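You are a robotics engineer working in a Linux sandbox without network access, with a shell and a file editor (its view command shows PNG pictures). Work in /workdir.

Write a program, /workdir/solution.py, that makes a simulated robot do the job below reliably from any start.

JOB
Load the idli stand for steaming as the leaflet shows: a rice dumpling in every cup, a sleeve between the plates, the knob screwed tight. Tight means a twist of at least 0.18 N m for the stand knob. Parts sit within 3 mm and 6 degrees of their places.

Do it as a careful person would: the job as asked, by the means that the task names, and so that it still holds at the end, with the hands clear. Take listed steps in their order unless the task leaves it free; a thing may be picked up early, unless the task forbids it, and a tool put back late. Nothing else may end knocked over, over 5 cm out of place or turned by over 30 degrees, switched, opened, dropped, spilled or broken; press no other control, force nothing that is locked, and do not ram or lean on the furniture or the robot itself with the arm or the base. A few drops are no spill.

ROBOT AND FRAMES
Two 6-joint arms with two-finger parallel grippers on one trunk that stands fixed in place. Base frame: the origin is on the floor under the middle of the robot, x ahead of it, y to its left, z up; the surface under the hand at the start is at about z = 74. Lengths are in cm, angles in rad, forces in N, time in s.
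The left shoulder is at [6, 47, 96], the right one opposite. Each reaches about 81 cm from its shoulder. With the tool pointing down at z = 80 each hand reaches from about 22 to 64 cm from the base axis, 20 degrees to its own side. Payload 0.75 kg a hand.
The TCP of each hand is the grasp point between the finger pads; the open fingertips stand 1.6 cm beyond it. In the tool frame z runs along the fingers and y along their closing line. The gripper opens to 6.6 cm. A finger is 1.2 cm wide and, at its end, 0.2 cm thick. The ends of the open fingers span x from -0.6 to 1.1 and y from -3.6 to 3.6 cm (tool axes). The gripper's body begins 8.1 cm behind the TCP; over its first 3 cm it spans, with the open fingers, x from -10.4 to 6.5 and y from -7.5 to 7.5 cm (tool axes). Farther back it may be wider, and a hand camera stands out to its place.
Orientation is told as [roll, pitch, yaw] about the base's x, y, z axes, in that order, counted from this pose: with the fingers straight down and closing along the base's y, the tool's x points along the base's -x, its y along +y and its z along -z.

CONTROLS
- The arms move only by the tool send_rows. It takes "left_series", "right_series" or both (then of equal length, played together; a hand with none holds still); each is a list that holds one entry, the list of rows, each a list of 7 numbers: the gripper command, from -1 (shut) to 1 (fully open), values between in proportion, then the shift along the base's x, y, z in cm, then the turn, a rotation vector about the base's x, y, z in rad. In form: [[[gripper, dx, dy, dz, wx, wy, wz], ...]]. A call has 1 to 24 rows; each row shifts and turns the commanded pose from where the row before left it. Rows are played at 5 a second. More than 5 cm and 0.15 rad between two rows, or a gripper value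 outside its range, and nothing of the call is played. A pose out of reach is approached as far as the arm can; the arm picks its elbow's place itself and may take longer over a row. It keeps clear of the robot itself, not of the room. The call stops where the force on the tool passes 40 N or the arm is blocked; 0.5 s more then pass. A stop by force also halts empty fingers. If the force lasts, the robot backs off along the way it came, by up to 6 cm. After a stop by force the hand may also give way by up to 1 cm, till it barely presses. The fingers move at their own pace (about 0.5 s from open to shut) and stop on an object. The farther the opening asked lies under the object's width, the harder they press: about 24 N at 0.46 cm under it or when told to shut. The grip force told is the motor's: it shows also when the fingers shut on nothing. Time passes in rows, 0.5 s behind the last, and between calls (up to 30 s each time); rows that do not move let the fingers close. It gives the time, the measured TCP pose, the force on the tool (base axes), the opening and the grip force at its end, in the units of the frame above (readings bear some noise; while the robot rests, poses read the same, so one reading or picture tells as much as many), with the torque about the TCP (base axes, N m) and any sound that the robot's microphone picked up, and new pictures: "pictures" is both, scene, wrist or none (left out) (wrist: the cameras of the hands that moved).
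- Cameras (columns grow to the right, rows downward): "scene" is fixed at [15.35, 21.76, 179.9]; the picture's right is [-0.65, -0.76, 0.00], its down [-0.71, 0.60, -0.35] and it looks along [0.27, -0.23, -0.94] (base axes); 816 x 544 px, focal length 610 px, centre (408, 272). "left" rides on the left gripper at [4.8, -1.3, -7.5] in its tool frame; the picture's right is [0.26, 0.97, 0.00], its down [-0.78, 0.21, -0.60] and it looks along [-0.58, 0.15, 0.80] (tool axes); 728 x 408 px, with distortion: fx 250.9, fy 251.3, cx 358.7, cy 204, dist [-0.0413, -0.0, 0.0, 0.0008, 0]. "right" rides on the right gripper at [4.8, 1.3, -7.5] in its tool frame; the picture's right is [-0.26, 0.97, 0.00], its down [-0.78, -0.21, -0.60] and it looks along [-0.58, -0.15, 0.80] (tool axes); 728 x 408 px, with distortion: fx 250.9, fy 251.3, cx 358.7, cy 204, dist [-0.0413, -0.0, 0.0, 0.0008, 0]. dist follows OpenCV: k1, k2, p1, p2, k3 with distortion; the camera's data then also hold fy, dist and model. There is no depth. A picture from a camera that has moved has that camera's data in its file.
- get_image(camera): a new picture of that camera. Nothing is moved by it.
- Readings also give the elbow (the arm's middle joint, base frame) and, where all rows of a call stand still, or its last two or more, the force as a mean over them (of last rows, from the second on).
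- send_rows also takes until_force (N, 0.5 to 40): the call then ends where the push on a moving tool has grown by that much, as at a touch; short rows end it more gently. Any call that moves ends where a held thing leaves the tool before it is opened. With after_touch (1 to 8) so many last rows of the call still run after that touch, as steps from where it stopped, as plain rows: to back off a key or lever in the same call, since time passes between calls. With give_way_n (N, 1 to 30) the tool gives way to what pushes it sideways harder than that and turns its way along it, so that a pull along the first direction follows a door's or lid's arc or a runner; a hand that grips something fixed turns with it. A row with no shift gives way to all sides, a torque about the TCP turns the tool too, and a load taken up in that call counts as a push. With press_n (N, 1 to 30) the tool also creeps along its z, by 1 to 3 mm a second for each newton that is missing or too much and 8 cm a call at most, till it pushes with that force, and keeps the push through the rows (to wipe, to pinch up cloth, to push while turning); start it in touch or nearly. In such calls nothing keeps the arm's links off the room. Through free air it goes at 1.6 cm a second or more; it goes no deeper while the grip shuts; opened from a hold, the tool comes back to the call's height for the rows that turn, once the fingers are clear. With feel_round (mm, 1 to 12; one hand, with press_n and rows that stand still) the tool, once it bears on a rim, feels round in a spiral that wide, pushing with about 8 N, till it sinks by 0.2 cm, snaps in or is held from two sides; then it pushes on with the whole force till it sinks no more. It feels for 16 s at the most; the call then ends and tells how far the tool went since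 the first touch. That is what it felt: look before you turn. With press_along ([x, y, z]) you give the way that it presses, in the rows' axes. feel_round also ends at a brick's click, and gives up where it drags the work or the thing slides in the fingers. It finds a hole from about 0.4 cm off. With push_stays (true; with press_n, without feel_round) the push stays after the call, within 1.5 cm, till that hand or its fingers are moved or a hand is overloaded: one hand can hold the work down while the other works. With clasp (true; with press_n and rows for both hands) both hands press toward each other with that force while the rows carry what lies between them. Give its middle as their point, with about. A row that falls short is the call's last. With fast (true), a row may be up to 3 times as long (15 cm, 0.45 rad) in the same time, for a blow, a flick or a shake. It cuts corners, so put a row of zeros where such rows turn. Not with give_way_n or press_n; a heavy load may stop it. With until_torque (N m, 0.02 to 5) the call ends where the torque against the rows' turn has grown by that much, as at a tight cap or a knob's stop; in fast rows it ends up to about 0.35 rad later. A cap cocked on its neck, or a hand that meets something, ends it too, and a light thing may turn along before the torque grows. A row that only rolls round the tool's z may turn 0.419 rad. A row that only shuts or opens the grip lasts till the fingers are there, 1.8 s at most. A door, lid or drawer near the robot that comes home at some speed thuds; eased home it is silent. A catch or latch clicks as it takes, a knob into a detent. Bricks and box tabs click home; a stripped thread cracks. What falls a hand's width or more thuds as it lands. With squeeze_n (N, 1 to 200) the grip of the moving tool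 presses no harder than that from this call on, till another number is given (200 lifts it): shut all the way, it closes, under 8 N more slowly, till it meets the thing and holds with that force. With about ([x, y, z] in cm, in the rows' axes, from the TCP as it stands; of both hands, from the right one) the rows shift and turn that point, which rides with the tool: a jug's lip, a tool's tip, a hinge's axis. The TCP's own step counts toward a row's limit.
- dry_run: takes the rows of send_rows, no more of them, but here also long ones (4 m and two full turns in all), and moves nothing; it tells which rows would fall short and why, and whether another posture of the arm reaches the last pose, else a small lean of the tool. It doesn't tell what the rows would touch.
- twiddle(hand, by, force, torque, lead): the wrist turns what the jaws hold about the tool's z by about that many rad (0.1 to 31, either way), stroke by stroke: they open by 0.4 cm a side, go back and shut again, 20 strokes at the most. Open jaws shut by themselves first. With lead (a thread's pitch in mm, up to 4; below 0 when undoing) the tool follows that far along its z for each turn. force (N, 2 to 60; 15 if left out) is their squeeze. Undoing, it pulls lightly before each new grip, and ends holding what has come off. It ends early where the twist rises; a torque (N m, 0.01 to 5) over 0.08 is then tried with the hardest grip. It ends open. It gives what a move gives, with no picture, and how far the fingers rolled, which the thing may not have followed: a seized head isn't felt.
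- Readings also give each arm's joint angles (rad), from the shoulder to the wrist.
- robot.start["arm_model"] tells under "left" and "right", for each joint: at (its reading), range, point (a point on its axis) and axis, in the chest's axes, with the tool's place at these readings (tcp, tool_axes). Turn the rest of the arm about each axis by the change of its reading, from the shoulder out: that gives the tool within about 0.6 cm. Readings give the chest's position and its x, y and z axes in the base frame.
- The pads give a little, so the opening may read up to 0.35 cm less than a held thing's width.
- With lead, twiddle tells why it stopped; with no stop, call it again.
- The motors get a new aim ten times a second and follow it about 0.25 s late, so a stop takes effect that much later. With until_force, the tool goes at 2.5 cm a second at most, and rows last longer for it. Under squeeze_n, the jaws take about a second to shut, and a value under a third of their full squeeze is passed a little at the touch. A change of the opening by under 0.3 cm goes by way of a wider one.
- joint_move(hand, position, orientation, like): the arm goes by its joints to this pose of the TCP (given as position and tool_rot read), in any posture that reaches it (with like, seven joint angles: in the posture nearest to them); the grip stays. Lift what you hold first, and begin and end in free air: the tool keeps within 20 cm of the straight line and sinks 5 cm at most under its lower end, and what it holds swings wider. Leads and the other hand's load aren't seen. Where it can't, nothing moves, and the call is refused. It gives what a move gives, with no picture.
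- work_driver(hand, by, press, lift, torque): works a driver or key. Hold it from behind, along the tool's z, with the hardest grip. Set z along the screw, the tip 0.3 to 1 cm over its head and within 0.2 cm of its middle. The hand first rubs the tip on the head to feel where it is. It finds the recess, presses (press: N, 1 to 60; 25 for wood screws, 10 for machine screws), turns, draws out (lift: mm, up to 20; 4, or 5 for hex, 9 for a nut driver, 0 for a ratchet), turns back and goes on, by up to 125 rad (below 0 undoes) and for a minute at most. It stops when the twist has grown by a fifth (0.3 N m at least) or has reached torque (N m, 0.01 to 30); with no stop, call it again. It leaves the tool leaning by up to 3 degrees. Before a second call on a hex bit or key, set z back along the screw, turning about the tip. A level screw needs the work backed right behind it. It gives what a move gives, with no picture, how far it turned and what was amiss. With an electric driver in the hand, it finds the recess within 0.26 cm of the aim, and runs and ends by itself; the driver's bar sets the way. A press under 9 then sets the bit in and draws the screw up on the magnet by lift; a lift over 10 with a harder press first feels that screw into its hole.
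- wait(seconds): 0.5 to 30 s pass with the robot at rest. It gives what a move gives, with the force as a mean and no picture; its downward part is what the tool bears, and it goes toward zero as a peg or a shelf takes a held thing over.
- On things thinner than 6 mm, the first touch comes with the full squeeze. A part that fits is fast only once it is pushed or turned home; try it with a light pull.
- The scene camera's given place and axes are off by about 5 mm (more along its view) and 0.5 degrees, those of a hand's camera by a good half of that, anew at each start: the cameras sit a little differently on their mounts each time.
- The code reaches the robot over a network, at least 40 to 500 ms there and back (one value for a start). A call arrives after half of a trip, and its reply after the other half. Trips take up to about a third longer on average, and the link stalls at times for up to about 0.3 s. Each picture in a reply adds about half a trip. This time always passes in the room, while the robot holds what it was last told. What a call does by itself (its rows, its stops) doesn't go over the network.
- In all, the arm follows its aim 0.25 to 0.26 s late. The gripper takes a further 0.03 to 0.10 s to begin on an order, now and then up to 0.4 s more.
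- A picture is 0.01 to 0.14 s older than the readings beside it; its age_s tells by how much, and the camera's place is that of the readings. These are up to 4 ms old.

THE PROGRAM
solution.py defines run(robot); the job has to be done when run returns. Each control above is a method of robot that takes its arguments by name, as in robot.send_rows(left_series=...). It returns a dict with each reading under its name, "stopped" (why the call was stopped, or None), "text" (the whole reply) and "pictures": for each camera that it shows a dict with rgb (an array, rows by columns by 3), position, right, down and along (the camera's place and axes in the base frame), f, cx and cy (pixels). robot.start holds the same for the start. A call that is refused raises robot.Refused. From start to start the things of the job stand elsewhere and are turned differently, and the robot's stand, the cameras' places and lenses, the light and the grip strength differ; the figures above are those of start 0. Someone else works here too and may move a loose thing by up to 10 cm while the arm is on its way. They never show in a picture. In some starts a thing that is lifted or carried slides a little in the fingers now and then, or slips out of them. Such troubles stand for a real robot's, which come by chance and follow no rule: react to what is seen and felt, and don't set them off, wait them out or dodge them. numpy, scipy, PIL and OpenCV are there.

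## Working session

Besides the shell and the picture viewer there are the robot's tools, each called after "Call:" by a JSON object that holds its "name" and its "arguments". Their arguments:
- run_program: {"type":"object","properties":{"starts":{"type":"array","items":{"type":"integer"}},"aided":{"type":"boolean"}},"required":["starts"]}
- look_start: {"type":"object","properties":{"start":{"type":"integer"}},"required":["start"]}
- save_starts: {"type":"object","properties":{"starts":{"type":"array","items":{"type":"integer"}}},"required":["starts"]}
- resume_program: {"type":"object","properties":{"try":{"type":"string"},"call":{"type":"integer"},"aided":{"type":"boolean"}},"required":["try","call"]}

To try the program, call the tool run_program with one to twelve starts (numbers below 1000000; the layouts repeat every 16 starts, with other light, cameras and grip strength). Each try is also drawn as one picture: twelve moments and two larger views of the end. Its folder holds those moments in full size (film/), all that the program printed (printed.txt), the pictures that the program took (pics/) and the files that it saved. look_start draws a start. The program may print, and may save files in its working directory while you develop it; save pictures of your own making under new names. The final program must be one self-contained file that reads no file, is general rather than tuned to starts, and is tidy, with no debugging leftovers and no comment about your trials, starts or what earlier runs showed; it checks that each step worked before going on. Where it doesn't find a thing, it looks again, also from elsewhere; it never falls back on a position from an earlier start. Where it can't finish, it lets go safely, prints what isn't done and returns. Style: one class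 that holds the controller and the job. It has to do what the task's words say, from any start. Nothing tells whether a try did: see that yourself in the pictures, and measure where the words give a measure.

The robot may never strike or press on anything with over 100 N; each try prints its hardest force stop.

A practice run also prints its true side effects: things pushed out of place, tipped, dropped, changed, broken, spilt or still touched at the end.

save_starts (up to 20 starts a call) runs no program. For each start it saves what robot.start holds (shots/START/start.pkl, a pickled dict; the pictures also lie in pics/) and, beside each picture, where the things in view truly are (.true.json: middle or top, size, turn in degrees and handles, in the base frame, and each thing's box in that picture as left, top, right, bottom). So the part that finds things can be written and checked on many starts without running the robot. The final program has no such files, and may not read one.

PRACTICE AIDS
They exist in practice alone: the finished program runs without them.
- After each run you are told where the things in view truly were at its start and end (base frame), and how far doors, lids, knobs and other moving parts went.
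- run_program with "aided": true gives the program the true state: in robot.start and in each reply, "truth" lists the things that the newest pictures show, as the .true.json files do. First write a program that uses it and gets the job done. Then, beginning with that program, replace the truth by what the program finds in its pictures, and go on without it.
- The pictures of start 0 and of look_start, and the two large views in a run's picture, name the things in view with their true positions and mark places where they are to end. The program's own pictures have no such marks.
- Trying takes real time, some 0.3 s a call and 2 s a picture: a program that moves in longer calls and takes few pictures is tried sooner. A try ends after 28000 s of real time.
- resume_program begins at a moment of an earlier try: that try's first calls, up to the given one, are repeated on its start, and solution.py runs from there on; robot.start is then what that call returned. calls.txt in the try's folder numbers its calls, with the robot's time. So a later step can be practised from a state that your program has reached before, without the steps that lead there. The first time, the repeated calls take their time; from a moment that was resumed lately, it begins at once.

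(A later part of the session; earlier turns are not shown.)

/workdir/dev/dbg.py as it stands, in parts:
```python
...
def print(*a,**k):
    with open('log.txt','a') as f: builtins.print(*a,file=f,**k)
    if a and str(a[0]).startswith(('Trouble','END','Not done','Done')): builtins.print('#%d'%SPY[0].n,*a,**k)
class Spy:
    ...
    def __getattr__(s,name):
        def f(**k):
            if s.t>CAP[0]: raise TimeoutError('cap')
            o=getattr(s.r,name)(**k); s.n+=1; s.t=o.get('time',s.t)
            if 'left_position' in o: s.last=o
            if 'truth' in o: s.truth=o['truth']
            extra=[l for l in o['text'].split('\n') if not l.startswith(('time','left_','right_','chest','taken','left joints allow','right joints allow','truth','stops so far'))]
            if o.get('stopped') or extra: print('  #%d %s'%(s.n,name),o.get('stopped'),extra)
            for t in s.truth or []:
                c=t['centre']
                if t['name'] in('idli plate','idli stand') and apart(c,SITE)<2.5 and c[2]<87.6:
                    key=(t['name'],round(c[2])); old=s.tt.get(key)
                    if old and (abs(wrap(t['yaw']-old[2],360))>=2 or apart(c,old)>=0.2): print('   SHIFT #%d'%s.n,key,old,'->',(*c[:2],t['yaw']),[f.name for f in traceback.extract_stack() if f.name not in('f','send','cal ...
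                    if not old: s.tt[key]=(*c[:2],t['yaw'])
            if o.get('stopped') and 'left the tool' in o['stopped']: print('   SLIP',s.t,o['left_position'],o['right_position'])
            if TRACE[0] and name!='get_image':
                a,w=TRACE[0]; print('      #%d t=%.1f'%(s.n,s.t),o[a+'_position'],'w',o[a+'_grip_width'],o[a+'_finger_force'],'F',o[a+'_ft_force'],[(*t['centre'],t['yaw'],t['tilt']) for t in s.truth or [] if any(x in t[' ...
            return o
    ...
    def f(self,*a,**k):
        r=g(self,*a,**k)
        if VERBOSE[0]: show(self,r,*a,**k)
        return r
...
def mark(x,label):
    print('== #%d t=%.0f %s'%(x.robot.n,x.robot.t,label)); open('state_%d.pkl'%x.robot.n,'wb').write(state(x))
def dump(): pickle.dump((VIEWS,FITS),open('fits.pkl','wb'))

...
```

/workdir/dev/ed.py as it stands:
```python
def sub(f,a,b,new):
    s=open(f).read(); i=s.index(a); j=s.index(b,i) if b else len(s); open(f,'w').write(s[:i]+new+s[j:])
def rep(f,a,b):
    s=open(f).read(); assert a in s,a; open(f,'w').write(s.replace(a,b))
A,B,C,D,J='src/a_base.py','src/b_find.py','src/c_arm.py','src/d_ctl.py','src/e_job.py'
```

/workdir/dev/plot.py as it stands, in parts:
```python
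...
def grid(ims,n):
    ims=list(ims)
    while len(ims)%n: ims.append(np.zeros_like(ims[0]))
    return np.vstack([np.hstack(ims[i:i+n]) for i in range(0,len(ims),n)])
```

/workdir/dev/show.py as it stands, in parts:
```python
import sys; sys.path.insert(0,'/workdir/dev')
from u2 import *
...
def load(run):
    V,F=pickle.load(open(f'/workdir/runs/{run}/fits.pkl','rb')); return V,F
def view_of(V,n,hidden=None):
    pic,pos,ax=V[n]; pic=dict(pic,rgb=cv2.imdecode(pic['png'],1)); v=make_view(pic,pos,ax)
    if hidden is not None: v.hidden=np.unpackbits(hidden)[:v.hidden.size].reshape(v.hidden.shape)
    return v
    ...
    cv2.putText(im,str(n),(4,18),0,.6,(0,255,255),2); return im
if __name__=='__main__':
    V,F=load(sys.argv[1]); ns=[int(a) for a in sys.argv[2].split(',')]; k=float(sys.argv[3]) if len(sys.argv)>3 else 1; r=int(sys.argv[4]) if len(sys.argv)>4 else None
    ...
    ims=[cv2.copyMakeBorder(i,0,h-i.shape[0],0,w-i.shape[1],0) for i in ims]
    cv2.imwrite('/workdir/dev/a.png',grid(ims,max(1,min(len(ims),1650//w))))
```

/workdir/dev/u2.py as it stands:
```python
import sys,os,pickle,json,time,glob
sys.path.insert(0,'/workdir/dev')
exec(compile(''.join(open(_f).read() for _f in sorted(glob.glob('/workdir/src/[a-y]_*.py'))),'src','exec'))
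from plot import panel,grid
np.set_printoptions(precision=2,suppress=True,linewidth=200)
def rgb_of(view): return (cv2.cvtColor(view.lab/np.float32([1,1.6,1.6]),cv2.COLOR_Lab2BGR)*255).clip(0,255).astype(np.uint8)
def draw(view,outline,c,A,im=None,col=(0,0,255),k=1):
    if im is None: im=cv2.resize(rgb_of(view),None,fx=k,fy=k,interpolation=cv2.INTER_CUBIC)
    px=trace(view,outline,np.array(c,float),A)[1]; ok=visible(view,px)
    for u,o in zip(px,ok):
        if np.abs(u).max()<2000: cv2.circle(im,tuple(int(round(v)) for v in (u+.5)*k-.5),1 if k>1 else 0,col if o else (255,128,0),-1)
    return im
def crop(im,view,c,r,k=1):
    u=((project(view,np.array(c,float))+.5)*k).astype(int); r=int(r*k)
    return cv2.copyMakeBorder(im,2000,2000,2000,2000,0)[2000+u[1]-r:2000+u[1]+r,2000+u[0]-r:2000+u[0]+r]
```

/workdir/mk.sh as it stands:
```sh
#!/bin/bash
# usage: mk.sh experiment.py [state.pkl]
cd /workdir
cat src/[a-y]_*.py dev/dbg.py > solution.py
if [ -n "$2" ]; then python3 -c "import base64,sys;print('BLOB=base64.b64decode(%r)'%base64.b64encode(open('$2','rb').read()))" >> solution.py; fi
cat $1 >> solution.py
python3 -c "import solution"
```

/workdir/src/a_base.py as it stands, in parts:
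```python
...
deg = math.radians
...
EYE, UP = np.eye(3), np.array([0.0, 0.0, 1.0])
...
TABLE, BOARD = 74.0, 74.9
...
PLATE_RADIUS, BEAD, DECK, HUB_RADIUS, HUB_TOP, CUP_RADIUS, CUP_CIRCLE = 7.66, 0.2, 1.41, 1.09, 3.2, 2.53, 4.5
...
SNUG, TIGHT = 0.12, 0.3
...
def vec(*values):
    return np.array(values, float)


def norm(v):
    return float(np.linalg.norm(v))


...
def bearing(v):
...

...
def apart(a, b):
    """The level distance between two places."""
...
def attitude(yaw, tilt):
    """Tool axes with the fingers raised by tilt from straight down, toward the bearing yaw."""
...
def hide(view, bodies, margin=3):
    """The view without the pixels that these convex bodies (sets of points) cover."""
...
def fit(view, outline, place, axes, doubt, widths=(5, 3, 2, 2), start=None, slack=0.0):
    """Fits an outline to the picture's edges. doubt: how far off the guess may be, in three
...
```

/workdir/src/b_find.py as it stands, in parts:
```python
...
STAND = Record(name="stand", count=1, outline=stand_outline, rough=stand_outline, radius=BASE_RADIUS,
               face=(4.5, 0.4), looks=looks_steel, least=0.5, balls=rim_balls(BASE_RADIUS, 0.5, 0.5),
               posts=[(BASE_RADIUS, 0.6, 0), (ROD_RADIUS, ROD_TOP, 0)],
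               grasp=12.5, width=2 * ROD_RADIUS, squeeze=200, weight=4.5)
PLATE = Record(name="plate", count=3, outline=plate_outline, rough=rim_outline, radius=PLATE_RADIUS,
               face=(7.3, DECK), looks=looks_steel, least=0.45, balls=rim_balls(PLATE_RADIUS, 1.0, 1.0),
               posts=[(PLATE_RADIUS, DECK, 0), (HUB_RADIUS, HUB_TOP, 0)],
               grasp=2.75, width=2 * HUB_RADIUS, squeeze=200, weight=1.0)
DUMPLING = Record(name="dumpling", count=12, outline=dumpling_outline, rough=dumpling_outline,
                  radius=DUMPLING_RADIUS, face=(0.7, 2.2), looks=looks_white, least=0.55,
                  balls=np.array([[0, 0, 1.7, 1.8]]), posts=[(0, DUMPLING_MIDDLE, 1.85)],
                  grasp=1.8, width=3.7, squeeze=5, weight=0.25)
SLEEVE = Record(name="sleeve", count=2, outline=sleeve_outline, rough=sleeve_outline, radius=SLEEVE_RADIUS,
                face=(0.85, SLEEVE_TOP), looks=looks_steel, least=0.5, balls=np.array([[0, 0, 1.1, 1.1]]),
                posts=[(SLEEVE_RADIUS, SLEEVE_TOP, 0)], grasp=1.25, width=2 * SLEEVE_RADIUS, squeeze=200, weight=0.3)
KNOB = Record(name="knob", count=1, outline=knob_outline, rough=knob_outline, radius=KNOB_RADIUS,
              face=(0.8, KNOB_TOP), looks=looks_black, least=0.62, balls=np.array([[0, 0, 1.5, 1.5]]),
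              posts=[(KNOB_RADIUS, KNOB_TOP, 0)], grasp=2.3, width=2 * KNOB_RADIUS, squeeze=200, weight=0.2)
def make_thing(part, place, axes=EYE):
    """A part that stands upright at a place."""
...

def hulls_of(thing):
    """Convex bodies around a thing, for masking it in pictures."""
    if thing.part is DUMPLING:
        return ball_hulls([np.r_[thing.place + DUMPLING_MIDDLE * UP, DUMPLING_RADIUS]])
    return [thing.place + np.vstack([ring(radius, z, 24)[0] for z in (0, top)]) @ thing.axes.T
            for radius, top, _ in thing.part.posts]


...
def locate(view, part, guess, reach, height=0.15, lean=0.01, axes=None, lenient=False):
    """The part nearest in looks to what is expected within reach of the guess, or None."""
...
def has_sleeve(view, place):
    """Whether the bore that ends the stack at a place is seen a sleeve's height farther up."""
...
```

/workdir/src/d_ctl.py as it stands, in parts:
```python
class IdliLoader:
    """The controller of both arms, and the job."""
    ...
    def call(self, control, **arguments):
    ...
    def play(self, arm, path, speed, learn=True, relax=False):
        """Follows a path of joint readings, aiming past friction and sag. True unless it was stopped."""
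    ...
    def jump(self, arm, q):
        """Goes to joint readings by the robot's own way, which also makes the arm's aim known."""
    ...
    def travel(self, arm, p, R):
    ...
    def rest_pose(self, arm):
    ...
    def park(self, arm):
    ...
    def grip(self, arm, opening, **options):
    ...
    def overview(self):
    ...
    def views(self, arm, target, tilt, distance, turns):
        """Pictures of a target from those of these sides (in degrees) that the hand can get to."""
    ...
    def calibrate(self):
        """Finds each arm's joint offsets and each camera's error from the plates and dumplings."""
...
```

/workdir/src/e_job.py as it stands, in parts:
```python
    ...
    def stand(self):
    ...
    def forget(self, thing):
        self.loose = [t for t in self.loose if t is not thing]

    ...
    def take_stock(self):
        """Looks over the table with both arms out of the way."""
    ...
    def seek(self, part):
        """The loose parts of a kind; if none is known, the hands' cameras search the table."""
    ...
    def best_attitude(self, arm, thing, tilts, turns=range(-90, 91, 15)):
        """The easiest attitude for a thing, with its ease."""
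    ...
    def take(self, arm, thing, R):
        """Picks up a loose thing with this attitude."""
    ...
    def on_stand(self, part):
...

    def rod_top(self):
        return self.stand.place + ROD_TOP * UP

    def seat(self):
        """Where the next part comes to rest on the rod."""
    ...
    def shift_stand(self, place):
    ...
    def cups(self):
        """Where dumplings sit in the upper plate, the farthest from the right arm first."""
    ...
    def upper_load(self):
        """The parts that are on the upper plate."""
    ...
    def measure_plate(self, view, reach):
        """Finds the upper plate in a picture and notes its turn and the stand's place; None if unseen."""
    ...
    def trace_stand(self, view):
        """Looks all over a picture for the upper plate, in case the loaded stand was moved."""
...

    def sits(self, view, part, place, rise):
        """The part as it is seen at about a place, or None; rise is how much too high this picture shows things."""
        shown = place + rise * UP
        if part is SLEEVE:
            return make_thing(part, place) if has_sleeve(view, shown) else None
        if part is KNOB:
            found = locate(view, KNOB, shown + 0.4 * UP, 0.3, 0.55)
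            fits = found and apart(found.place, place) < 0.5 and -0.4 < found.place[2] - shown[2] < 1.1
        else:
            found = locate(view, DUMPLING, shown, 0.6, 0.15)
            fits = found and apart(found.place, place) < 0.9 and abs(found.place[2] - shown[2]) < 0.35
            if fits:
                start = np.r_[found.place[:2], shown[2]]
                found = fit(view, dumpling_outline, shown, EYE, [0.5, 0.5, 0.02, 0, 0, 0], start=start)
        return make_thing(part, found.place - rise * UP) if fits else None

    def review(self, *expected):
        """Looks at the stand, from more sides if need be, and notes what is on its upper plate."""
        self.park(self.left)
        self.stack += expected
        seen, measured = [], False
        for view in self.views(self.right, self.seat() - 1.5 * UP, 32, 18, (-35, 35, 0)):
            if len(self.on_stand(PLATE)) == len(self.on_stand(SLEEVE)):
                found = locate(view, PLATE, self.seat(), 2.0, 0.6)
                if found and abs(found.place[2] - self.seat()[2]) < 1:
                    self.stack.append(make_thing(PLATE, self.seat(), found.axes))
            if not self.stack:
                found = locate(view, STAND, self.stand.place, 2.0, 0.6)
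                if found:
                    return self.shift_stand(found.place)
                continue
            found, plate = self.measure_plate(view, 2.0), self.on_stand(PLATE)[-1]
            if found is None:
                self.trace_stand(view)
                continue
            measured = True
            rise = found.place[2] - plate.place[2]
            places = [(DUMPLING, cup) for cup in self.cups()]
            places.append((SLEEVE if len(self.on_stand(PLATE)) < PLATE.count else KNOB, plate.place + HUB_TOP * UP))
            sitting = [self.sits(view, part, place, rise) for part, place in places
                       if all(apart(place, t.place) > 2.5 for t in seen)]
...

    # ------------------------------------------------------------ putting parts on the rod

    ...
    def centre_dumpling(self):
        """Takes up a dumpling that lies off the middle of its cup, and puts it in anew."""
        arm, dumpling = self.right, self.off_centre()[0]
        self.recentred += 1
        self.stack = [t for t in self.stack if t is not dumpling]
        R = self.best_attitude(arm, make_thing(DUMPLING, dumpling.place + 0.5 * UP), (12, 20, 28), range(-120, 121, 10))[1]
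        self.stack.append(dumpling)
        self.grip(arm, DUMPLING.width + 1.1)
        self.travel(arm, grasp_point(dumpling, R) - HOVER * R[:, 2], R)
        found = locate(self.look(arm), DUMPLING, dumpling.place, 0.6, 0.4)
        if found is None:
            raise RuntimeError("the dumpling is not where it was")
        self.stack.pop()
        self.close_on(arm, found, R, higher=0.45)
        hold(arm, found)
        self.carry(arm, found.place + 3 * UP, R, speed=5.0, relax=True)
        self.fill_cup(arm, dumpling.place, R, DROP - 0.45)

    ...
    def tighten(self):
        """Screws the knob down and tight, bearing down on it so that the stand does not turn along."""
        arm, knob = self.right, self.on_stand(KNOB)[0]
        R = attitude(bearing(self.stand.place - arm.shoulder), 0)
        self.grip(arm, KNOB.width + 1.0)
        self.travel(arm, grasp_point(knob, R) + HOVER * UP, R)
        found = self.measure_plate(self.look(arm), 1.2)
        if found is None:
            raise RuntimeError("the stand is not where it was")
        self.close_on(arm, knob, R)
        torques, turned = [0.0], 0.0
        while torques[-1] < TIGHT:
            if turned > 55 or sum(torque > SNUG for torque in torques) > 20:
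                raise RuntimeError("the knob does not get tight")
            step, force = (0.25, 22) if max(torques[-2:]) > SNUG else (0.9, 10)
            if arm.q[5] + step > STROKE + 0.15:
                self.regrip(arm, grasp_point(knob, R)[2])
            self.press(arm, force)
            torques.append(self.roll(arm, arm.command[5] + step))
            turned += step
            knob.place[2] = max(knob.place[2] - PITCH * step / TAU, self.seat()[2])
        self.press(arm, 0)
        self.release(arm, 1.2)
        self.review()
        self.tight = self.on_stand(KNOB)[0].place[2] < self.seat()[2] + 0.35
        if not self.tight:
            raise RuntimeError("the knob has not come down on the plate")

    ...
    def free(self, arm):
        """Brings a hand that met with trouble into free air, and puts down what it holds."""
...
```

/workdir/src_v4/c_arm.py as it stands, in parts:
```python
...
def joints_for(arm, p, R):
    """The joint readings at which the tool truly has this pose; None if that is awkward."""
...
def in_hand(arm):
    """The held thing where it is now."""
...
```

```bash
cd /workdir && cat > dev/edit2.py <<'EOF'
import sys; sys.path.insert(0,'dev')
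from ed import *
sub(J,"    def sits(","    # ------------------------------------------------------------ putting",'''    def sits(self, view, part, place, rise):
        """The part as it is seen at about a place, or None; rise is how much too high this picture shows things."""
        shown = place + rise * UP
        if part is SLEEVE:
            return make_thing(part, place) if has_sleeve(view, shown) else None
        if part is KNOB:
            found = locate(view, KNOB, shown + 0.4 * UP, 0.3, 0.55)
            fits = found and apart(found.place, place) < 0.6 and -0.45 < found.place[2] - shown[2] < 1.1
            return make_thing(part, np.r_[place[:2], found.place[2] - rise]) if fits else None
        view = hide(view, [hull for t in self.on_stand(KNOB) if norm(t.place - view.position) < norm(place - view.position)
                           for hull in hulls_of(t)])
        found = locate(view, DUMPLING, shown, 0.6, 0.15)
        if found is None or apart(found.place, place) > 0.9 or abs(found.place[2] - shown[2]) > 0.35:
            return None
        found = fit(view, dumpling_outline, shown, EYE, [0.5, 0.5, 0.02, 0, 0, 0], start=np.r_[found.place[:2], shown[2]])
        return make_thing(part, found.place - rise * UP if found.seen * found.quality > 0.6 else place)

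    def review(self, *expected):
        """Looks at the stand, from more sides if need be, and notes what is on its upper plate."""
        self.park(self.left)
        self.stack += expected
        seen, doubtful = [], None
        for view in self.views(self.right, self.seat() - 1.5 * UP, 32, 18, (-35, 35, 0)):
            if len(self.on_stand(PLATE)) == len(self.on_stand(SLEEVE)):
                found = locate(view, PLATE, self.seat(), 2.0, 0.6)
                if found and abs(found.place[2] - self.seat()[2]) < 1:
                    self.stack.append(make_thing(PLATE, self.seat(), found.axes))
            if not self.stack:
                found = locate(view, STAND, self.stand.place, 2.0, 0.6)
                if found:
                    return self.shift_stand(found.place)
                continue
            found, plate = self.measure_plate(view, 2.0), self.on_stand(PLATE)[-1]
            if found is None:
                self.trace_stand(view)
                continue
            places = [(DUMPLING, cup) for cup in self.cups()]
            places.append((SLEEVE if len(self.on_stand(PLATE)) < PLATE.count else KNOB, plate.place + HUB_TOP * UP))
            for part, place in places:
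                thing = all(apart(place, t.place) > 2.5 for t in seen) and self.sits(view, part, place,
                                                                                     found.place[2] - plate.place[2])
                if thing:
                    self.unstack([t for t in self.upper_load() if apart(t.place, place) < 2.5])
                    self.stack.append(thing)
                    seen.append(thing)
            doubtful = without(self.upper_load(), seen)
            if not doubtful:
                return
        if doubtful is None:
            raise RuntimeError("the stand is not where it was")
        self.unstack(doubtful)
        raise RuntimeError(f"a {doubtful[0].part.name} is not seen in its place")

''')
rep(J,'''    def rod_top(self):''','''    def unstack(self, things):
        self.stack = without(self.stack, things)

    def rod_top(self):''')
rep(J,"self.loose = [t for t in self.loose if t is not thing]","self.loose = without(self.loose, [thing])")
rep(J,"        self.stack = [t for t in self.stack if t is not dumpling]\n","        self.unstack([dumpling])\n")
rep(J,"        self.stack.pop()\n","        self.unstack([dumpling])\n")
rep(J,"step, force = (0.25, 22) if max(torques[-2:]) > SNUG else (0.9, 10)","step, force = (0.15, 22) if max(torques[-2:]) > SNUG else (0.45, 10)")
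rep(J,"sum(torque > SNUG for torque in torques) > 20","sum(torque > SNUG for torque in torques) > 40")
rep(B,'''def hulls_of(thing):''','''def without(things, others):
    return [t for t in things if all(t is not other for other in others)]


def hulls_of(thing):''')
EOF
python3 dev/edit2.py
cat > dev/e12.py <<'EOF'
def run(robot):
    r=SPY[0]=Spy(robot); x=IdliLoader(r); L,R=x.arms; VERBOSE[0]=1
    rng=np.random.default_rng(int(abs(robot.start['left_position'][0]*1000+robot.start['right_position'][1]*77))); D=[]
    def small(): return [t for t in r.truth if 'sleeve' in t['name'] or 'knob' in t['name']]
    def keep(kind,v,**k): D.append(dict(kind=kind,n=v.n,hidden=np.packbits(v.hidden),truth=small(),all=r.truth,**k))
    try:
        for a in x.arms: x.jump(a,joints_for(a,*x.rest_pose(a)))
        x.calibrate(); x.take_stock()
        x.seek(SLEEVE); x.seek(KNOB)
        todo=[t for t in x.loose if t.part in (SLEEVE,KNOB)]
        x.park(R); keep('over',x.overview())
        for t in todo:
          try:
            mark(x,'drop '+t.part.name)
            A=x.best_attitude(R,t,[42,45,48,51,54] if t.part is SLEEVE else [25,35,45])[1]
            x.take(R,t,A)
            s=rng.uniform(.1,.8); at=t.place*(1-s)+vec(33,-16,0)*s; at[2]=80+14*s
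            A=attitude(bearing(at-R.shoulder)+deg(20),math.acos(-A[2,2]))
            x.travel(R,at-A@R.held.offset,A)
            q=R.q.copy(); q[5]+=rng.choice([-1,1])*rng.uniform(.2,.7); x.play(R,[q],10)
            at=in_hand(R).place; R.held=None; R.load=0; x.grip(R,5); x.call('wait',seconds=1.0)
            x.park(R); keep('over',x.overview(),at=at,part=t.part.name); print('DROP',t.part.name,at,small())
            g=vec(at[0],at[1],BOARD)
            for tilt,dist,turns in ((0,16,(0,)),(12,15,(-50,50)),(35,13,(25,))):
                for v in x.views(R,g,tilt,dist,turns): keep('far',v,at=at,part=t.part.name); print('  seen',[(t['name'],t['centre'],t['yaw'],t['tilt']) for t in small()])
            c=[u for d in D[-5:] if d.get('part')==t.part.name for u in d['truth'] if t.part.name in u['name']]
            if c:
                g=vec(*min(c,key=lambda u:apart(u['centre'],at))['centre'])
                for tilt,dist,turns in ((10,6,(-30,)),(35,6,(30,))):
                    for v in x.views(R,g,tilt,dist,turns): keep('near',v,at=at,part=t.part.name)
          except RuntimeError as e:
            print('Trouble',e); x.free(R)
    except Exception as e: print('END',[f.name for f in traceback.extract_tb(e.__traceback__)],repr(e))
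    dump(); pickle.dump(D,open('drops.pkl','wb'))
EOF
./mk.sh dev/e12.py
```

```text
(no output)
```

Call:
{"name": "run_program", "arguments": {"starts": [2,3,5,6,7,8,10,11], "aided": true}}

```text
start 2: the program ran to its end; ended at 224 s after 108 calls; force stops 0; side effects: none; picture: runs/023_start2/film.png
truly, at the start (base frame, cm): idli stand middle [54.6, 6.6, 82.2], turned -108.0 degrees; idli plate middle [48.5, 42.5, 76.5], turned 90.0 degrees; rice dumpling middle [43.4, -9.5, 76.6], turned 86.0 degrees; rice dumpling middle [43.3, -16.0, 76.6], turned 136.0 degrees; rice dumpling middle [42.6, -22.3, 76.6], turned -174.0 degrees; rice dumpling middle [42.5, -28.7, 76.6], turned -124.0 degrees; spacer sleeve middle [64.4, -12.3, 75.8], turned 86.0 degrees; idli plate middle [48.5, 25.5, 76.5], turned 107.0 degrees; rice dumpling middle [49.9, -10.3, 76.6], turned 106.0 degrees; rice dumpling middle [49.8, -16.7, 76.6], turned 156.0 degrees; rice dumpling middle [49.1, -23.0, 76.6], turned -154.0 degrees; rice dumpling middle [49.0, -29.4, 76.6], turned -104.0 degrees; spacer sleeve middle [63.9, -17.8, 75.8], turned 12.0 degrees; idli plate middle [62.7, 34.0, 76.5], turned 124.0 degrees; rice dumpling middle [56.4, -11.0, 76.6], turned 126.0 degrees; rice dumpling middle [56.3, -17.4, 76.6], turned 176.0 degrees
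truly, at the end (base frame, cm): idli stand middle [54.6, 6.6, 82.2], turned -108.0 degrees; idli plate middle [48.5, 42.5, 76.5], turned 90.0 degrees; rice dumpling middle [43.4, -9.5, 76.6], turned 86.0 degrees; rice dumpling middle [43.3, -15.7, 76.6], turned 135.0 degrees; rice dumpling middle [42.6, -22.3, 76.6], turned -174.0 degrees; rice dumpling middle [42.5, -28.7, 76.6], turned -124.0 degrees; spacer sleeve middle [51.0, -12.8, 75.9], turned 156.0 degrees; idli plate middle [48.5, 25.5, 76.5], turned 107.0 degrees; rice dumpling middle [49.7, -9.1, 76.6], turned 113.0 degrees; rice dumpling middle [49.5, -16.9, 76.6], turned 159.0 degrees; rice dumpling middle [49.1, -23.0, 76.6], turned -154.0 degrees; rice dumpling middle [49.0, -29.4, 76.6], turned -104.0 degrees; spacer sleeve middle [55.9, -18.0, 75.8], turned -162.0 degrees; idli plate middle [62.7, 34.0, 76.5], turned 124.0 degrees; rice dumpling middle [56.4, -11.0, 76.6], turned 126.0 degrees; rice dumpling middle [59.1, -16.6, 76.6], turned 180.0 degrees

start 3: the program ran to its end; ended at 207 s after 113 calls; force stops 0; side effects: none; picture: runs/023_start3/film.png
truly, at the start (base frame, cm): idli stand middle [54.5, 15.3, 82.2], turned -64.0 degrees; idli plate middle [48.5, 52.5, 76.5], turned 90.0 degrees; rice dumpling middle [44.5, -3.4, 76.6], turned 91.0 degrees; rice dumpling middle [44.9, -9.8, 76.6], turned 141.0 degrees; rice dumpling middle [44.7, -16.2, 76.6], turned -169.0 degrees; rice dumpling middle [45.1, -22.6, 76.6], turned -119.0 degrees; spacer sleeve middle [65.6, -4.4, 75.8], turned 91.0 degrees; idli plate middle [48.5, 35.5, 76.5], turned 107.0 degrees; rice dumpling middle [51.0, -3.5, 76.6], turned 111.0 degrees; rice dumpling middle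 [51.4, -9.9, 76.6], turned 161.0 degrees; rice dumpling middle [51.2, -16.3, 76.6], turned -149.0 degrees; rice dumpling middle [51.6, -22.7, 76.6], turned -99.0 degrees; spacer sleeve middle [65.7, -11.4, 75.8], turned 91.0 degrees; idli plate middle [62.7, 44.0, 76.5], turned 124.0 degrees; rice dumpling middle [57.5, -3.7, 76.6], turned 131.0 degrees; rice dumpling middle [57.9, -10.1, 76.6], turned -179.0 degrees
truly, at the end (base frame, cm): idli stand middle [54.5, 15.3, 82.2], turned -64.0 degrees; idli plate middle [48.5, 52.5, 76.5], turned 90.0 degrees; rice dumpling middle [44.5, -3.4, 76.6], turned 91.0 degrees; rice dumpling middle [44.9, -9.8, 76.6], turned 141.0 degrees; rice dumpling middle [44.7, -16.2, 76.6], turned -169.0 degrees; rice dumpling middle [45.1, -22.6, 76.6], turned -119.0 degrees; spacer sleeve middle [49.2, -6.4, 75.8], turned 180.0 degrees; idli plate middle [48.5, 35.5, 76.5], turned 107.0 degrees; rice dumpling middle [51.0, -3.5, 76.6], turned 111.0 degrees; rice dumpling middle [51.4, -9.9, 76.6], turned 161.0 degrees; rice dumpling middle [51.2, -16.3, 76.6], turned -149.0 degrees; rice dumpling middle [51.6, -22.7, 76.6], turned -98.0 degrees; spacer sleeve middle [47.7, -12.8, 75.8], turned 73.0 degrees; idli plate middle [62.7, 44.0, 76.5], turned 124.0 degrees; rice dumpling middle [57.4, -3.7, 76.6], turned 131.0 degrees; rice dumpling middle [57.9, -10.1, 76.6], turned -179.0 degrees

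start 5: the program ran to its end; ended at 192 s after 106 calls; force stops 0; side effects: none; picture: runs/023_start5/film.png
truly, at the start (base frame, cm): idli stand middle [55.1, 14.2, 82.2], turned -66.0 degrees; idli plate middle [48.5, 52.5, 76.5], turned 90.0 degrees; rice dumpling middle [43.3, -1.4, 76.6], turned 89.0 degrees; rice dumpling middle [43.5, -7.8, 76.6], turned 139.0 degrees; rice dumpling middle [43.1, -14.2, 76.6], turned -171.0 degrees; rice dumpling middle [43.2, -20.6, 76.6], turned -121.0 degrees; spacer sleeve middle [64.3, -3.2, 75.8], turned 89.0 degrees; idli plate middle [48.5, 35.5, 76.5], turned 107.0 degrees; rice dumpling middle [49.8, -1.8, 76.6], turned 109.0 degrees; rice dumpling middle [50.0, -8.2, 76.6], turned 159.0 degrees; rice dumpling middle [49.6, -14.6, 76.6], turned -151.0 degrees; rice dumpling middle [49.7, -21.0, 76.6], turned -101.0 degrees; spacer sleeve middle [64.2, -10.2, 75.8], turned 89.0 degrees; idli plate middle [62.7, 44.0, 76.5], turned 124.0 degrees; rice dumpling middle [56.3, -2.3, 76.6], turned 129.0 degrees; rice dumpling middle [56.5, -8.7, 76.6], turned 179.0 degrees
truly, at the end (base frame, cm): idli stand middle [55.1, 14.2, 82.2], turned -66.0 degrees; idli plate middle [48.5, 52.5, 76.5], turned 90.0 degrees; rice dumpling middle [43.3, -1.4, 76.6], turned 89.0 degrees; rice dumpling middle [43.5, -7.8, 76.6], turned 139.0 degrees; rice dumpling middle [43.0, -14.3, 76.6], turned -171.0 degrees; rice dumpling middle [43.2, -20.6, 76.6], turned -121.0 degrees; spacer sleeve middle [54.0, -8.6, 75.8], turned 153.0 degrees; idli plate middle [48.5, 35.5, 76.5], turned 107.0 degrees; rice dumpling middle [49.8, -1.8, 76.6], turned 109.0 degrees; rice dumpling middle [49.5, -8.3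, 76.6], turned 158.0 degrees; rice dumpling middle [49.5, -14.6, 76.6], turned -151.0 degrees; rice dumpling middle [49.7, -21.0, 76.6], turned -101.0 degrees; spacer sleeve middle [46.6, -11.5, 75.9], turned -86.0 degrees; idli plate middle [62.7, 44.0, 76.5], turned 124.0 degrees; rice dumpling middle [56.3, -2.3, 76.6], turned 129.0 degrees; rice dumpling middle [56.9, -8.8, 76.6], turned -173.0 degrees

start 6: the program ran to its end; ended at 196 s after 107 calls; force stops 0; side effects: none; picture: runs/023_start6/film.png
truly, at the start (base frame, cm): idli stand middle [52.5, 11.4, 82.2], turned -85.0 degrees; idli plate middle [48.5, 47.5, 76.5], turned 90.0 degrees; rice dumpling middle [42.7, -4.7, 76.6], turned -173.0 degrees; rice dumpling middle [44.0, -11.1, 76.6], turned 139.0 degrees; rice dumpling middle [43.6, -17.5, 76.6], turned -171.0 degrees; rice dumpling middle [43.7, -23.9, 76.6], turned -121.0 degrees; spacer sleeve middle [64.9, -6.5, 75.8], turned 89.0 degrees; idli plate middle [48.5, 30.5, 76.5], turned 107.0 degrees; rice dumpling middle [50.3, -5.1, 76.6], turned 109.0 degrees; rice dumpling middle [50.5, -11.5, 76.6], turned 159.0 degrees; rice dumpling middle [50.0, -17.9, 76.6], turned -151.0 degrees; rice dumpling middle [50.2, -24.3, 76.6], turned -101.0 degrees; spacer sleeve middle [64.7, -13.5, 75.8], turned 89.0 degrees; idli plate middle [62.7, 39.0, 76.5], turned 124.0 degrees; rice dumpling middle [56.8, -5.6, 76.6], turned 129.0 degrees; rice dumpling middle [57.0, -12.0, 76.6], turned 179.0 degrees
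truly, at the end (base frame, cm): idli stand middle [52.5, 11.4, 82.2], turned -85.0 degrees; idli plate middle [48.5, 47.5, 76.5], turned 90.0 degrees; rice dumpling middle [42.7, -4.7, 76.6], turned -173.0 degrees; rice dumpling middle [44.0, -11.1, 76.6], turned 139.0 degrees; rice dumpling middle [43.6, -17.5, 76.6], turned -171.0 degrees; rice dumpling middle [43.7, -23.9, 76.6], turned -121.0 degrees; spacer sleeve middle [54.3, -10.5, 75.8], turned 148.0 degrees; idli plate middle [48.5, 30.5, 76.5], turned 107.0 degrees; rice dumpling middle [50.3, -5.1, 76.6], turned 109.0 degrees; rice dumpling middle [50.5, -11.5, 76.6], turned 159.0 degrees; rice dumpling middle [50.0, -17.9, 76.6], turned -151.0 degrees; rice dumpling middle [50.2, -24.3, 76.6], turned -101.0 degrees; spacer sleeve middle [57.2, -15.0, 75.9], turned 57.0 degrees; idli plate middle [62.7, 39.0, 76.5], turned 124.0 degrees; rice dumpling middle [56.8, -5.6, 76.6], turned 129.0 degrees; rice dumpling middle [56.9, -11.8, 76.6], turned 176.0 degrees

start 7: the program ran to its end; ended at 168 s after 92 calls; force stops 0; side effects: none; picture: runs/023_start7/film.png
truly, at the start (base frame, cm): idli stand middle [60.0, 5.9, 82.2], turned -106.0 degrees; idli plate middle [48.5, 42.5, 76.5], turned 90.0 degrees; rice dumpling middle [43.5, -10.3, 76.6], turned 94.0 degrees; rice dumpling middle [44.2, -16.7, 76.6], turned 144.0 degrees; rice dumpling middle [44.3, -23.1, 76.6], turned -166.0 degrees; rice dumpling middle [45.1, -29.4, 76.6], turned -116.0 degrees; spacer sleeve middle [64.6, -10.3, 75.8], turned 94.0 degrees; idli plate middle [48.5, 25.5, 76.5], turned 107.0 degrees; rice dumpling middle [50.0, -10.2, 76.6], turned 114.0 degrees; rice dumpling middle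 [50.7, -16.5, 76.6], turned 164.0 degrees; rice dumpling middle [50.9, -22.9, 76.6], turned -146.0 degrees; rice dumpling middle [51.6, -29.3, 76.6], turned -96.0 degrees; spacer sleeve middle [63.4, -17.7, 75.8], turned -82.0 degrees; idli plate middle [62.7, 34.0, 76.5], turned 124.0 degrees; rice dumpling middle [56.5, -10.0, 76.6], turned 134.0 degrees; rice dumpling middle [57.2, -16.4, 76.6], turned -176.0 degrees
truly, at the end (base frame, cm): idli stand middle [60.0, 5.9, 82.2], turned -106.0 degrees; idli plate middle [48.5, 42.5, 76.5], turned 90.0 degrees; rice dumpling middle [43.5, -10.3, 76.6], turned 94.0 degrees; rice dumpling middle [44.2, -16.7, 76.6], turned 144.0 degrees; rice dumpling middle [44.3, -23.1, 76.6], turned -166.0 degrees; rice dumpling middle [45.1, -29.4, 76.6], turned -116.0 degrees; spacer sleeve middle [64.4, -10.3, 75.8], turned 84.0 degrees; idli plate middle [48.5, 25.5, 76.5], turned 107.0 degrees; rice dumpling middle [50.0, -10.2, 76.6], turned 114.0 degrees; rice dumpling middle [50.7, -16.5, 76.6], turned 164.0 degrees; rice dumpling middle [50.9, -22.9, 76.6], turned -146.0 degrees; rice dumpling middle [51.6, -29.3, 76.6], turned -96.0 degrees; spacer sleeve middle [36.8, -16.5, 75.0], turned -68.0 degrees; idli plate middle [62.7, 34.0, 76.5], turned 124.0 degrees; rice dumpling middle [56.5, -10.0, 76.6], turned 134.0 degrees; rice dumpling middle [57.2, -16.4, 76.6], turned -176.0 degrees
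#61 Trouble the sleeve slipped out of the fingers

start 8: the program ran to its end; ended at 206 s after 92 calls; force stops 0; side effects: none; picture: runs/023_start8/film.png
truly, at the start (base frame, cm): idli stand middle [55.6, 3.1, 82.2], turned -103.0 degrees; idli plate middle [48.5, 42.5, 76.5], turned 90.0 degrees; rice dumpling middle [43.9, -12.7, 76.6], turned 86.0 degrees; rice dumpling middle [43.8, -19.1, 76.6], turned 136.0 degrees; rice dumpling middle [43.0, -25.4, 76.6], turned -174.0 degrees; rice dumpling middle [41.8, -31.4, 76.6], turned 30.0 degrees; spacer sleeve middle [64.9, -15.6, 75.8], turned 86.0 degrees; idli plate middle [48.5, 25.5, 76.5], turned 107.0 degrees; rice dumpling middle [50.4, -13.4, 76.6], turned 106.0 degrees; rice dumpling middle [50.2, -19.9, 76.6], turned 156.0 degrees; rice dumpling middle [49.5, -26.2, 76.6], turned -154.0 degrees; rice dumpling middle [49.3, -32.6, 76.6], turned -104.0 degrees; spacer sleeve middle [64.4, -22.6, 75.8], turned 86.0 degrees; idli plate middle [62.7, 34.0, 76.5], turned 124.0 degrees; rice dumpling middle [56.9, -14.2, 76.6], turned 126.0 degrees; rice dumpling middle [56.7, -20.6, 76.6], turned 176.0 degrees
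truly, at the end (base frame, cm): idli stand middle [55.6, 3.1, 82.2], turned -103.0 degrees; idli plate middle [48.5, 42.5, 76.5], turned 90.0 degrees; rice dumpling middle [43.9, -12.7, 76.6], turned 86.0 degrees; rice dumpling middle [43.8, -19.1, 76.6], turned 136.0 degrees; rice dumpling middle [43.0, -25.4, 76.6], turned -174.0 degrees; rice dumpling middle [41.8, -31.4, 76.6], turned 30.0 degrees; spacer sleeve middle [46.8, -14.3, 75.8], turned 44.0 degrees; idli plate middle [48.5, 25.5, 76.5], turned 107.0 degrees; rice dumpling middle [50.4, -13.4, 76.6], turned 106.0 degrees; rice dumpling middle [50.2, -19.9, 76.6], turned 156.0 degrees; rice dumpling middle [49.5, -26.2, 76.6], turned -154.0 degrees; rice dumpling middle [49.3, -32.6, 76.6], turned -104.0 degrees; spacer sleeve middle [47.4, -19.2, 75.8], turned 104.0 degrees; idli plate middle [62.7, 34.0, 76.5], turned 124.0 degrees; rice dumpling middle [56.9, -14.2, 76.6], turned 126.0 degrees; rice dumpling middle [56.7, -20.6, 76.6], turned 176.0 degrees
#35 Trouble the knob is not where it was

start 10: the program ran to its end; ended at 198 s after 107 calls; force stops 0; side effects: none; picture: runs/023_start10/film.png
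truly, at the start (base frame, cm): idli stand middle [54.5, 9.9, 82.2], turned -79.0 degrees; idli plate middle [48.5, 47.5, 76.5], turned 90.0 degrees; rice dumpling middle [43.3, -6.0, 76.6], turned 89.0 degrees; rice dumpling middle [43.5, -12.4, 76.6], turned 139.0 degrees; rice dumpling middle [43.2, -18.8, 76.6], turned -171.0 degrees; rice dumpling middle [43.4, -25.2, 76.6], turned -121.0 degrees; spacer sleeve middle [64.4, -7.7, 75.8], turned 89.0 degrees; idli plate middle [48.5, 30.5, 76.5], turned 107.0 degrees; rice dumpling middle [49.8, -6.4, 76.6], turned 109.0 degrees; rice dumpling middle [50.0, -12.8, 76.6], turned 159.0 degrees; rice dumpling middle [49.6, -19.2, 76.6], turned -151.0 degrees; rice dumpling middle [49.9, -25.6, 76.6], turned -101.0 degrees; spacer sleeve middle [62.9, -16.2, 75.8], turned 174.0 degrees; idli plate middle [62.7, 39.0, 76.5], turned 124.0 degrees; rice dumpling middle [56.3, -6.8, 76.6], turned 129.0 degrees; rice dumpling middle [56.5, -13.2, 76.6], turned 179.0 degrees
truly, at the end (base frame, cm): idli stand middle [54.5, 9.9, 82.2], turned -79.0 degrees; idli plate middle [48.5, 47.5, 76.5], turned 90.0 degrees; rice dumpling middle [43.3, -6.0, 76.6], turned 89.0 degrees; rice dumpling middle [43.5, -12.4, 76.6], turned 139.0 degrees; rice dumpling middle [42.9, -18.8, 76.6], turned -174.0 degrees; rice dumpling middle [43.4, -25.2, 76.6], turned -121.0 degrees; spacer sleeve middle [40.3, -15.9, 75.9], turned -45.0 degrees; idli plate middle [48.5, 30.5, 76.5], turned 107.0 degrees; rice dumpling middle [49.8, -6.4, 76.6], turned 109.0 degrees; rice dumpling middle [50.0, -12.8, 76.6], turned 159.0 degrees; rice dumpling middle [49.6, -19.2, 76.6], turned -151.0 degrees; rice dumpling middle [49.9, -25.6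, 76.6], turned -101.0 degrees; spacer sleeve middle [52.1, -16.5, 75.8], turned 173.0 degrees; idli plate middle [62.7, 39.0, 76.5], turned 124.0 degrees; rice dumpling middle [56.3, -6.8, 76.6], turned 129.0 degrees; rice dumpling middle [56.5, -13.2, 76.6], turned 179.0 degrees

start 11: the program ran to its end; ended at 226 s after 106 calls; force stops 0; side effects: none; picture: runs/023_start11/film.png
truly, at the start (base frame, cm): idli stand middle [61.3, 5.3, 82.2], turned -99.0 degrees; idli plate middle [48.5, 42.5, 76.5], turned 90.0 degrees; rice dumpling middle [42.7, -10.8, 76.6], turned 93.0 degrees; rice dumpling middle [43.4, -17.2, 76.6], turned 143.0 degrees; rice dumpling middle [43.5, -23.6, 76.6], turned -167.0 degrees; rice dumpling middle [44.2, -30.0, 76.6], turned -117.0 degrees; spacer sleeve middle [63.9, -11.0, 75.8], turned 93.0 degrees; idli plate middle [48.5, 25.5, 76.5], turned 107.0 degrees; rice dumpling middle [49.2, -10.7, 76.6], turned 113.0 degrees; rice dumpling middle [49.9, -17.1, 76.6], turned 163.0 degrees; rice dumpling middle [50.0, -23.5, 76.6], turned -147.0 degrees; rice dumpling middle [50.7, -29.9, 76.6], turned -97.0 degrees; spacer sleeve middle [64.3, -18.0, 75.8], turned 93.0 degrees; idli plate middle [62.7, 34.0, 76.5], turned 124.0 degrees; rice dumpling middle [55.8, -10.7, 76.6], turned 133.0 degrees; rice dumpling middle [56.4, -17.0, 76.6], turned -177.0 degrees
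truly, at the end (base frame, cm): idli stand middle [61.3, 5.3, 82.2], turned -99.0 degrees; idli plate middle [48.5, 42.5, 76.5], turned 90.0 degrees; rice dumpling middle [42.7, -10.8, 76.6], turned 93.0 degrees; rice dumpling middle [43.1, -16.9, 76.6], turned 136.0 degrees; rice dumpling middle [43.6, -23.8, 76.6], turned -167.0 degrees; rice dumpling middle [44.2, -30.0, 76.6], turned -117.0 degrees; spacer sleeve middle [47.7, -14.1, 75.8], turned 97.0 degrees; idli plate middle [48.5, 25.5, 76.5], turned 107.0 degrees; rice dumpling middle [49.2, -10.7, 76.6], turned 113.0 degrees; rice dumpling middle [50.6, -17.1, 76.6], turned 167.0 degrees; rice dumpling middle [50.0, -23.5, 76.6], turned -147.0 degrees; rice dumpling middle [50.7, -29.9, 76.6], turned -97.0 degrees; spacer sleeve middle [47.5, -20.1, 75.9], turned -36.0 degrees; idli plate middle [62.7, 34.0, 76.5], turned 124.0 degrees; rice dumpling middle [55.8, -10.7, 76.6], turned 133.0 degrees; rice dumpling middle [56.4, -17.0, 76.6], turned -177.0 degrees
```

```bash
cd /workdir; cat > dev/dr.py <<'EOF'
import sys; sys.path.insert(0,'/workdir/dev')
from show import *
def drops(pat='023'):
    for run in sorted(glob.glob('/workdir/runs/%s_*'%pat)):
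        V,F=load(run.split('/')[-1]); yield run.split('_')[-1],V,pickle.load(open(run+'/drops.pkl','rb'))
if __name__=='__main__':
    ims=[]
    for run,V,D in drops():
        for d in D:
            if d['kind']=='over' and 'at' in d: print(run,d['n'],d['part'],d['at'],[(t['name'][-5:],t['centre'],t['yaw'],t['tilt']) for t in d['truth']])
        for d in [d for d in D if d['kind']=='far'][-8::4]:
            v=view_of(V,d['n']); im=rgb_of(v); im=(255*(im/255.)**.8).astype(np.uint8); cv2.putText(im,run+' %d'%d['n'],(4,18),0,.6,(0,255,255),2); ims.append(im[:330,90:640])
    cv2.imwrite('dev/a.png',grid(ims[:12],3))
EOF
python3 dev/dr.py; grep -h "seen \[" runs/023_start{2,3}/log.txt | cut -c1-250 | head -24
```

```text
start10 49 knob [ 46.87 -18.95  87.73] [('leeve', [64.4, -7.7, 75.8], 89.0, 0), ('leeve', [62.9, -16.2, 75.8], 174.0, 0)]
start10 70 sleeve [ 51.36 -16.31  85.69] [('leeve', [64.4, -7.7, 75.8], 89.0, 0), ('leeve', [52.1, -16.5, 75.8], 173.0, 0)]
start10 95 sleeve [ 43.16 -12.99  89.42] [('leeve', [40.3, -15.9, 75.9], -45.0, 90), ('leeve', [52.1, -16.5, 75.8], 173.0, 0)]
start11 45 knob [ 42.29 -19.26  89.52] [('leeve', [63.9, -11.0, 75.8], 93.0, 0), ('leeve', [64.3, -18.0, 75.8], 93.0, 0)]
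start11 67 sleeve [ 46.6  -14.26  88.03] [('leeve', [47.7, -14.1, 75.8], 97.0, 0), ('leeve', [64.3, -18.0, 75.8], 93.0, 0)]
start11 94 sleeve [ 44.54 -17.24  89.42] [('leeve', [47.7, -14.1, 75.8], 97.0, 0), ('leeve', [47.5, -20.1, 75.9], -36.0, 90)]
start2 45 knob [ 42.23 -19.54  89.28] [('leeve', [64.4, -12.3, 75.8], 86.0, 0), ('leeve', [63.9, -17.8, 75.8], 12.0, 0)]
start2 67 sleeve [ 50.35 -14.27  86.68] [('leeve', [51.0, -12.8, 75.9], 156.0, 90), ('leeve', [63.9, -17.8, 75.8], 12.0, 0)]
start2 96 sleeve [ 50.77 -16.87  85.98] [('leeve', [51.0, -12.8, 75.9], 156.0, 90), ('leeve', [55.9, -18.0, 75.8], -162.0, 180)]
start3 49 knob [ 53.71 -17.17  85.53] [('leeve', [65.6, -4.4, 75.8], 91.0, 0), ('leeve', [65.7, -11.4, 75.8], 91.0, 0)]
start3 73 sleeve [ 48.7  -13.43  87.61] [('leeve', [65.6, -4.4, 75.8], 91.0, 0), ('leeve', [47.7, -12.7, 75.8], 72.0, 0)]
start3 101 sleeve [ 48.87 -10.86  88.52] [('leeve', [49.2, -6.4, 75.8], 180.0, 180), ('leeve', [47.7, -12.8, 75.8], 73.0, 0)]
start5 48 knob [ 52.01 -17.68  84.85] [('leeve', [64.3, -3.2, 75.8], 89.0, 0), ('leeve', [64.2, -10.2, 75.8], 89.0, 0)]
start5 70 sleeve [ 45.27 -13.54  88.54] [('leeve', [64.3, -3.2, 75.8], 89.0, 0), ('leeve', [46.6, -11.5, 75.9], -86.0, 90)]
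start5 96 sleeve [52.63 -8.74 85.8 ] [('leeve', [54.0, -8.6, 75.8], 153.0, 0), ('leeve', [46.6, -11.5, 75.9], -86.0, 90)]
start6 49 knob [ 39.34 -17.24  91.15] [('leeve', [64.9, -6.5, 75.8], 89.0, 0), ('leeve', [64.7, -13.5, 75.8], 89.0, 0)]
start6 73 sleeve [ 58.18 -13.76  82.7 ] [('leeve', [64.9, -6.5, 75.8], 89.0, 0), ('leeve', [57.2, -15.0, 75.9], 57.0, 90)]
start6 97 sleeve [ 53.39 -10.55  85.36] [('leeve', [54.3, -10.5, 75.8], 148.0, 0), ('leeve', [57.2, -15.0, 75.9], 57.0, 90)]
start7 45 knob [ 61.17 -25.28  81.69] [('leeve', [64.6, -10.3, 75.8], 94.0, 0), ('leeve', [63.4, -17.7, 75.8], -82.0, 0)]
start7 80 sleeve [ 38.85 -16.25  91.38] [('leeve', [64.4, -10.3, 75.8], 84.0, 0), ('leeve', [36.8, -16.5, 75.0], -68.0, 90)]
start8 55 sleeve [ 47.44 -15.13  88.11] [('leeve', [46.8, -14.3, 75.8], 44.0, 0), ('leeve', [64.4, -22.6, 75.8], 86.0, 0)]
start8 80 sleeve [ 47.02 -19.    88.22] [('leeve', [46.8, -14.3, 75.8], 44.0, 0), ('leeve', [47.4, -19.2, 75.8], 104.0, 0)]
  seen [('spacer sleeve', [64.4, -12.3, 75.8], 86.0, 0), ('spacer sleeve', [63.9, -17.8, 75.8], 12.0, 0)]
  seen [('spacer sleeve', [64.4, -12.3, 75.8], 86.0, 0), ('spacer sleeve', [63.9, -17.8, 75.8], 12.0, 0)]
  seen [('spacer sleeve', [64.4, -12.3, 75.8], 86.0, 0), ('spacer sleeve', [63.9, -17.8, 75.8], 12.0, 0)]
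  seen [('spacer sleeve', [64.4, -12.3, 75.8], 86.0, 0), ('spacer sleeve', [63.9, -17.8, 75.8], 12.0, 0)]
  seen [('spacer sleeve', [51.0, -12.8, 75.9], 156.0, 90), ('spacer sleeve', [63.9, -17.8, 75.8], 12.0, 0)]
  seen [('spacer sleeve', [51.0, -12.8, 75.9], 156.0, 90), ('spacer sleeve', [63.9, -17.8, 75.8], 12.0, 0)]
  seen [('spacer sleeve', [51.0, -12.8, 75.9], 156.0, 90), ('spacer sleeve', [63.9, -17.8, 75.8], 12.0, 0)]
  seen [('spacer sleeve', [51.0, -12.8, 75.9], 156.0, 90), ('spacer sleeve', [63.9, -17.8, 75.8], 12.0, 0)]
  seen [('spacer sleeve', [51.0, -12.8, 75.9], 156.0, 90), ('spacer sleeve', [55.9, -18.0, 75.8], -162.0, 180)]
  seen [('spacer sleeve', [51.0, -12.8, 75.9], 156.0, 90), ('spacer sleeve', [55.9, -18.0, 75.8], -162.0, 180)]
  seen [('spacer sleeve', [51.0, -12.8, 75.9], 156.0, 90), ('spacer sleeve', [55.9, -18.0, 75.8], -162.0, 180)]
  seen [('spacer sleeve', [51.0, -12.8, 75.9], 156.0, 90), ('spacer sleeve', [55.9, -18.0, 75.8], -162.0, 180)]
  seen [('spacer sleeve', [65.6, -4.4, 75.8], 91.0, 0), ('spacer sleeve', [65.7, -11.4, 75.8], 91.0, 0)]
  seen [('spacer sleeve', [65.6, -4.4, 75.8], 91.0, 0), ('spacer sleeve', [65.7, -11.4, 75.8], 91.0, 0)]
  seen [('spacer sleeve', [65.6, -4.4, 75.8], 91.0, 0), ('spacer sleeve', [65.7, -11.4, 75.8], 91.0, 0)]
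  seen [('spacer sleeve', [65.6, -4.4, 75.8], 91.0, 0), ('spacer sleeve', [65.7, -11.4, 75.8], 91.0, 0)]
  seen [('spacer sleeve', [65.6, -4.4, 75.8], 91.0, 0), ('spacer sleeve', [47.7, -12.7, 75.8], 72.0, 0)]
  seen [('spacer sleeve', [65.6, -4.4, 75.8], 91.0, 0), ('spacer sleeve', [47.7, -12.7, 75.8], 72.0, 0)]
  seen [('spacer sleeve', [65.6, -4.4, 75.8], 91.0, 0), ('spacer sleeve', [47.7, -12.7, 75.8], 72.0, 0)]
  seen [('spacer sleeve', [65.6, -4.4, 75.8], 91.0, 0), ('spacer sleeve', [47.7, -12.7, 75.8], 72.0, 0)]
  seen [('spacer sleeve', [49.2, -6.4, 75.8], 180.0, 180), ('spacer sleeve', [47.7, -12.8, 75.8], 73.0, 0)]
  seen [('spacer sleeve', [49.2, -6.4, 75.8], 180.0, 180), ('spacer sleeve', [47.7, -12.8, 75.8], 73.0, 0)]
  seen [('spacer sleeve', [49.2, -6.4, 75.8], 180.0, 180), ('spacer sleeve', [47.7, -12.8, 75.8], 73.0, 0)]
  seen [('spacer sleeve', [49.2, -6.4, 75.8], 180.0, 180), ('spacer sleeve', [47.7, -12.8, 75.8], 73.0, 0)]
```

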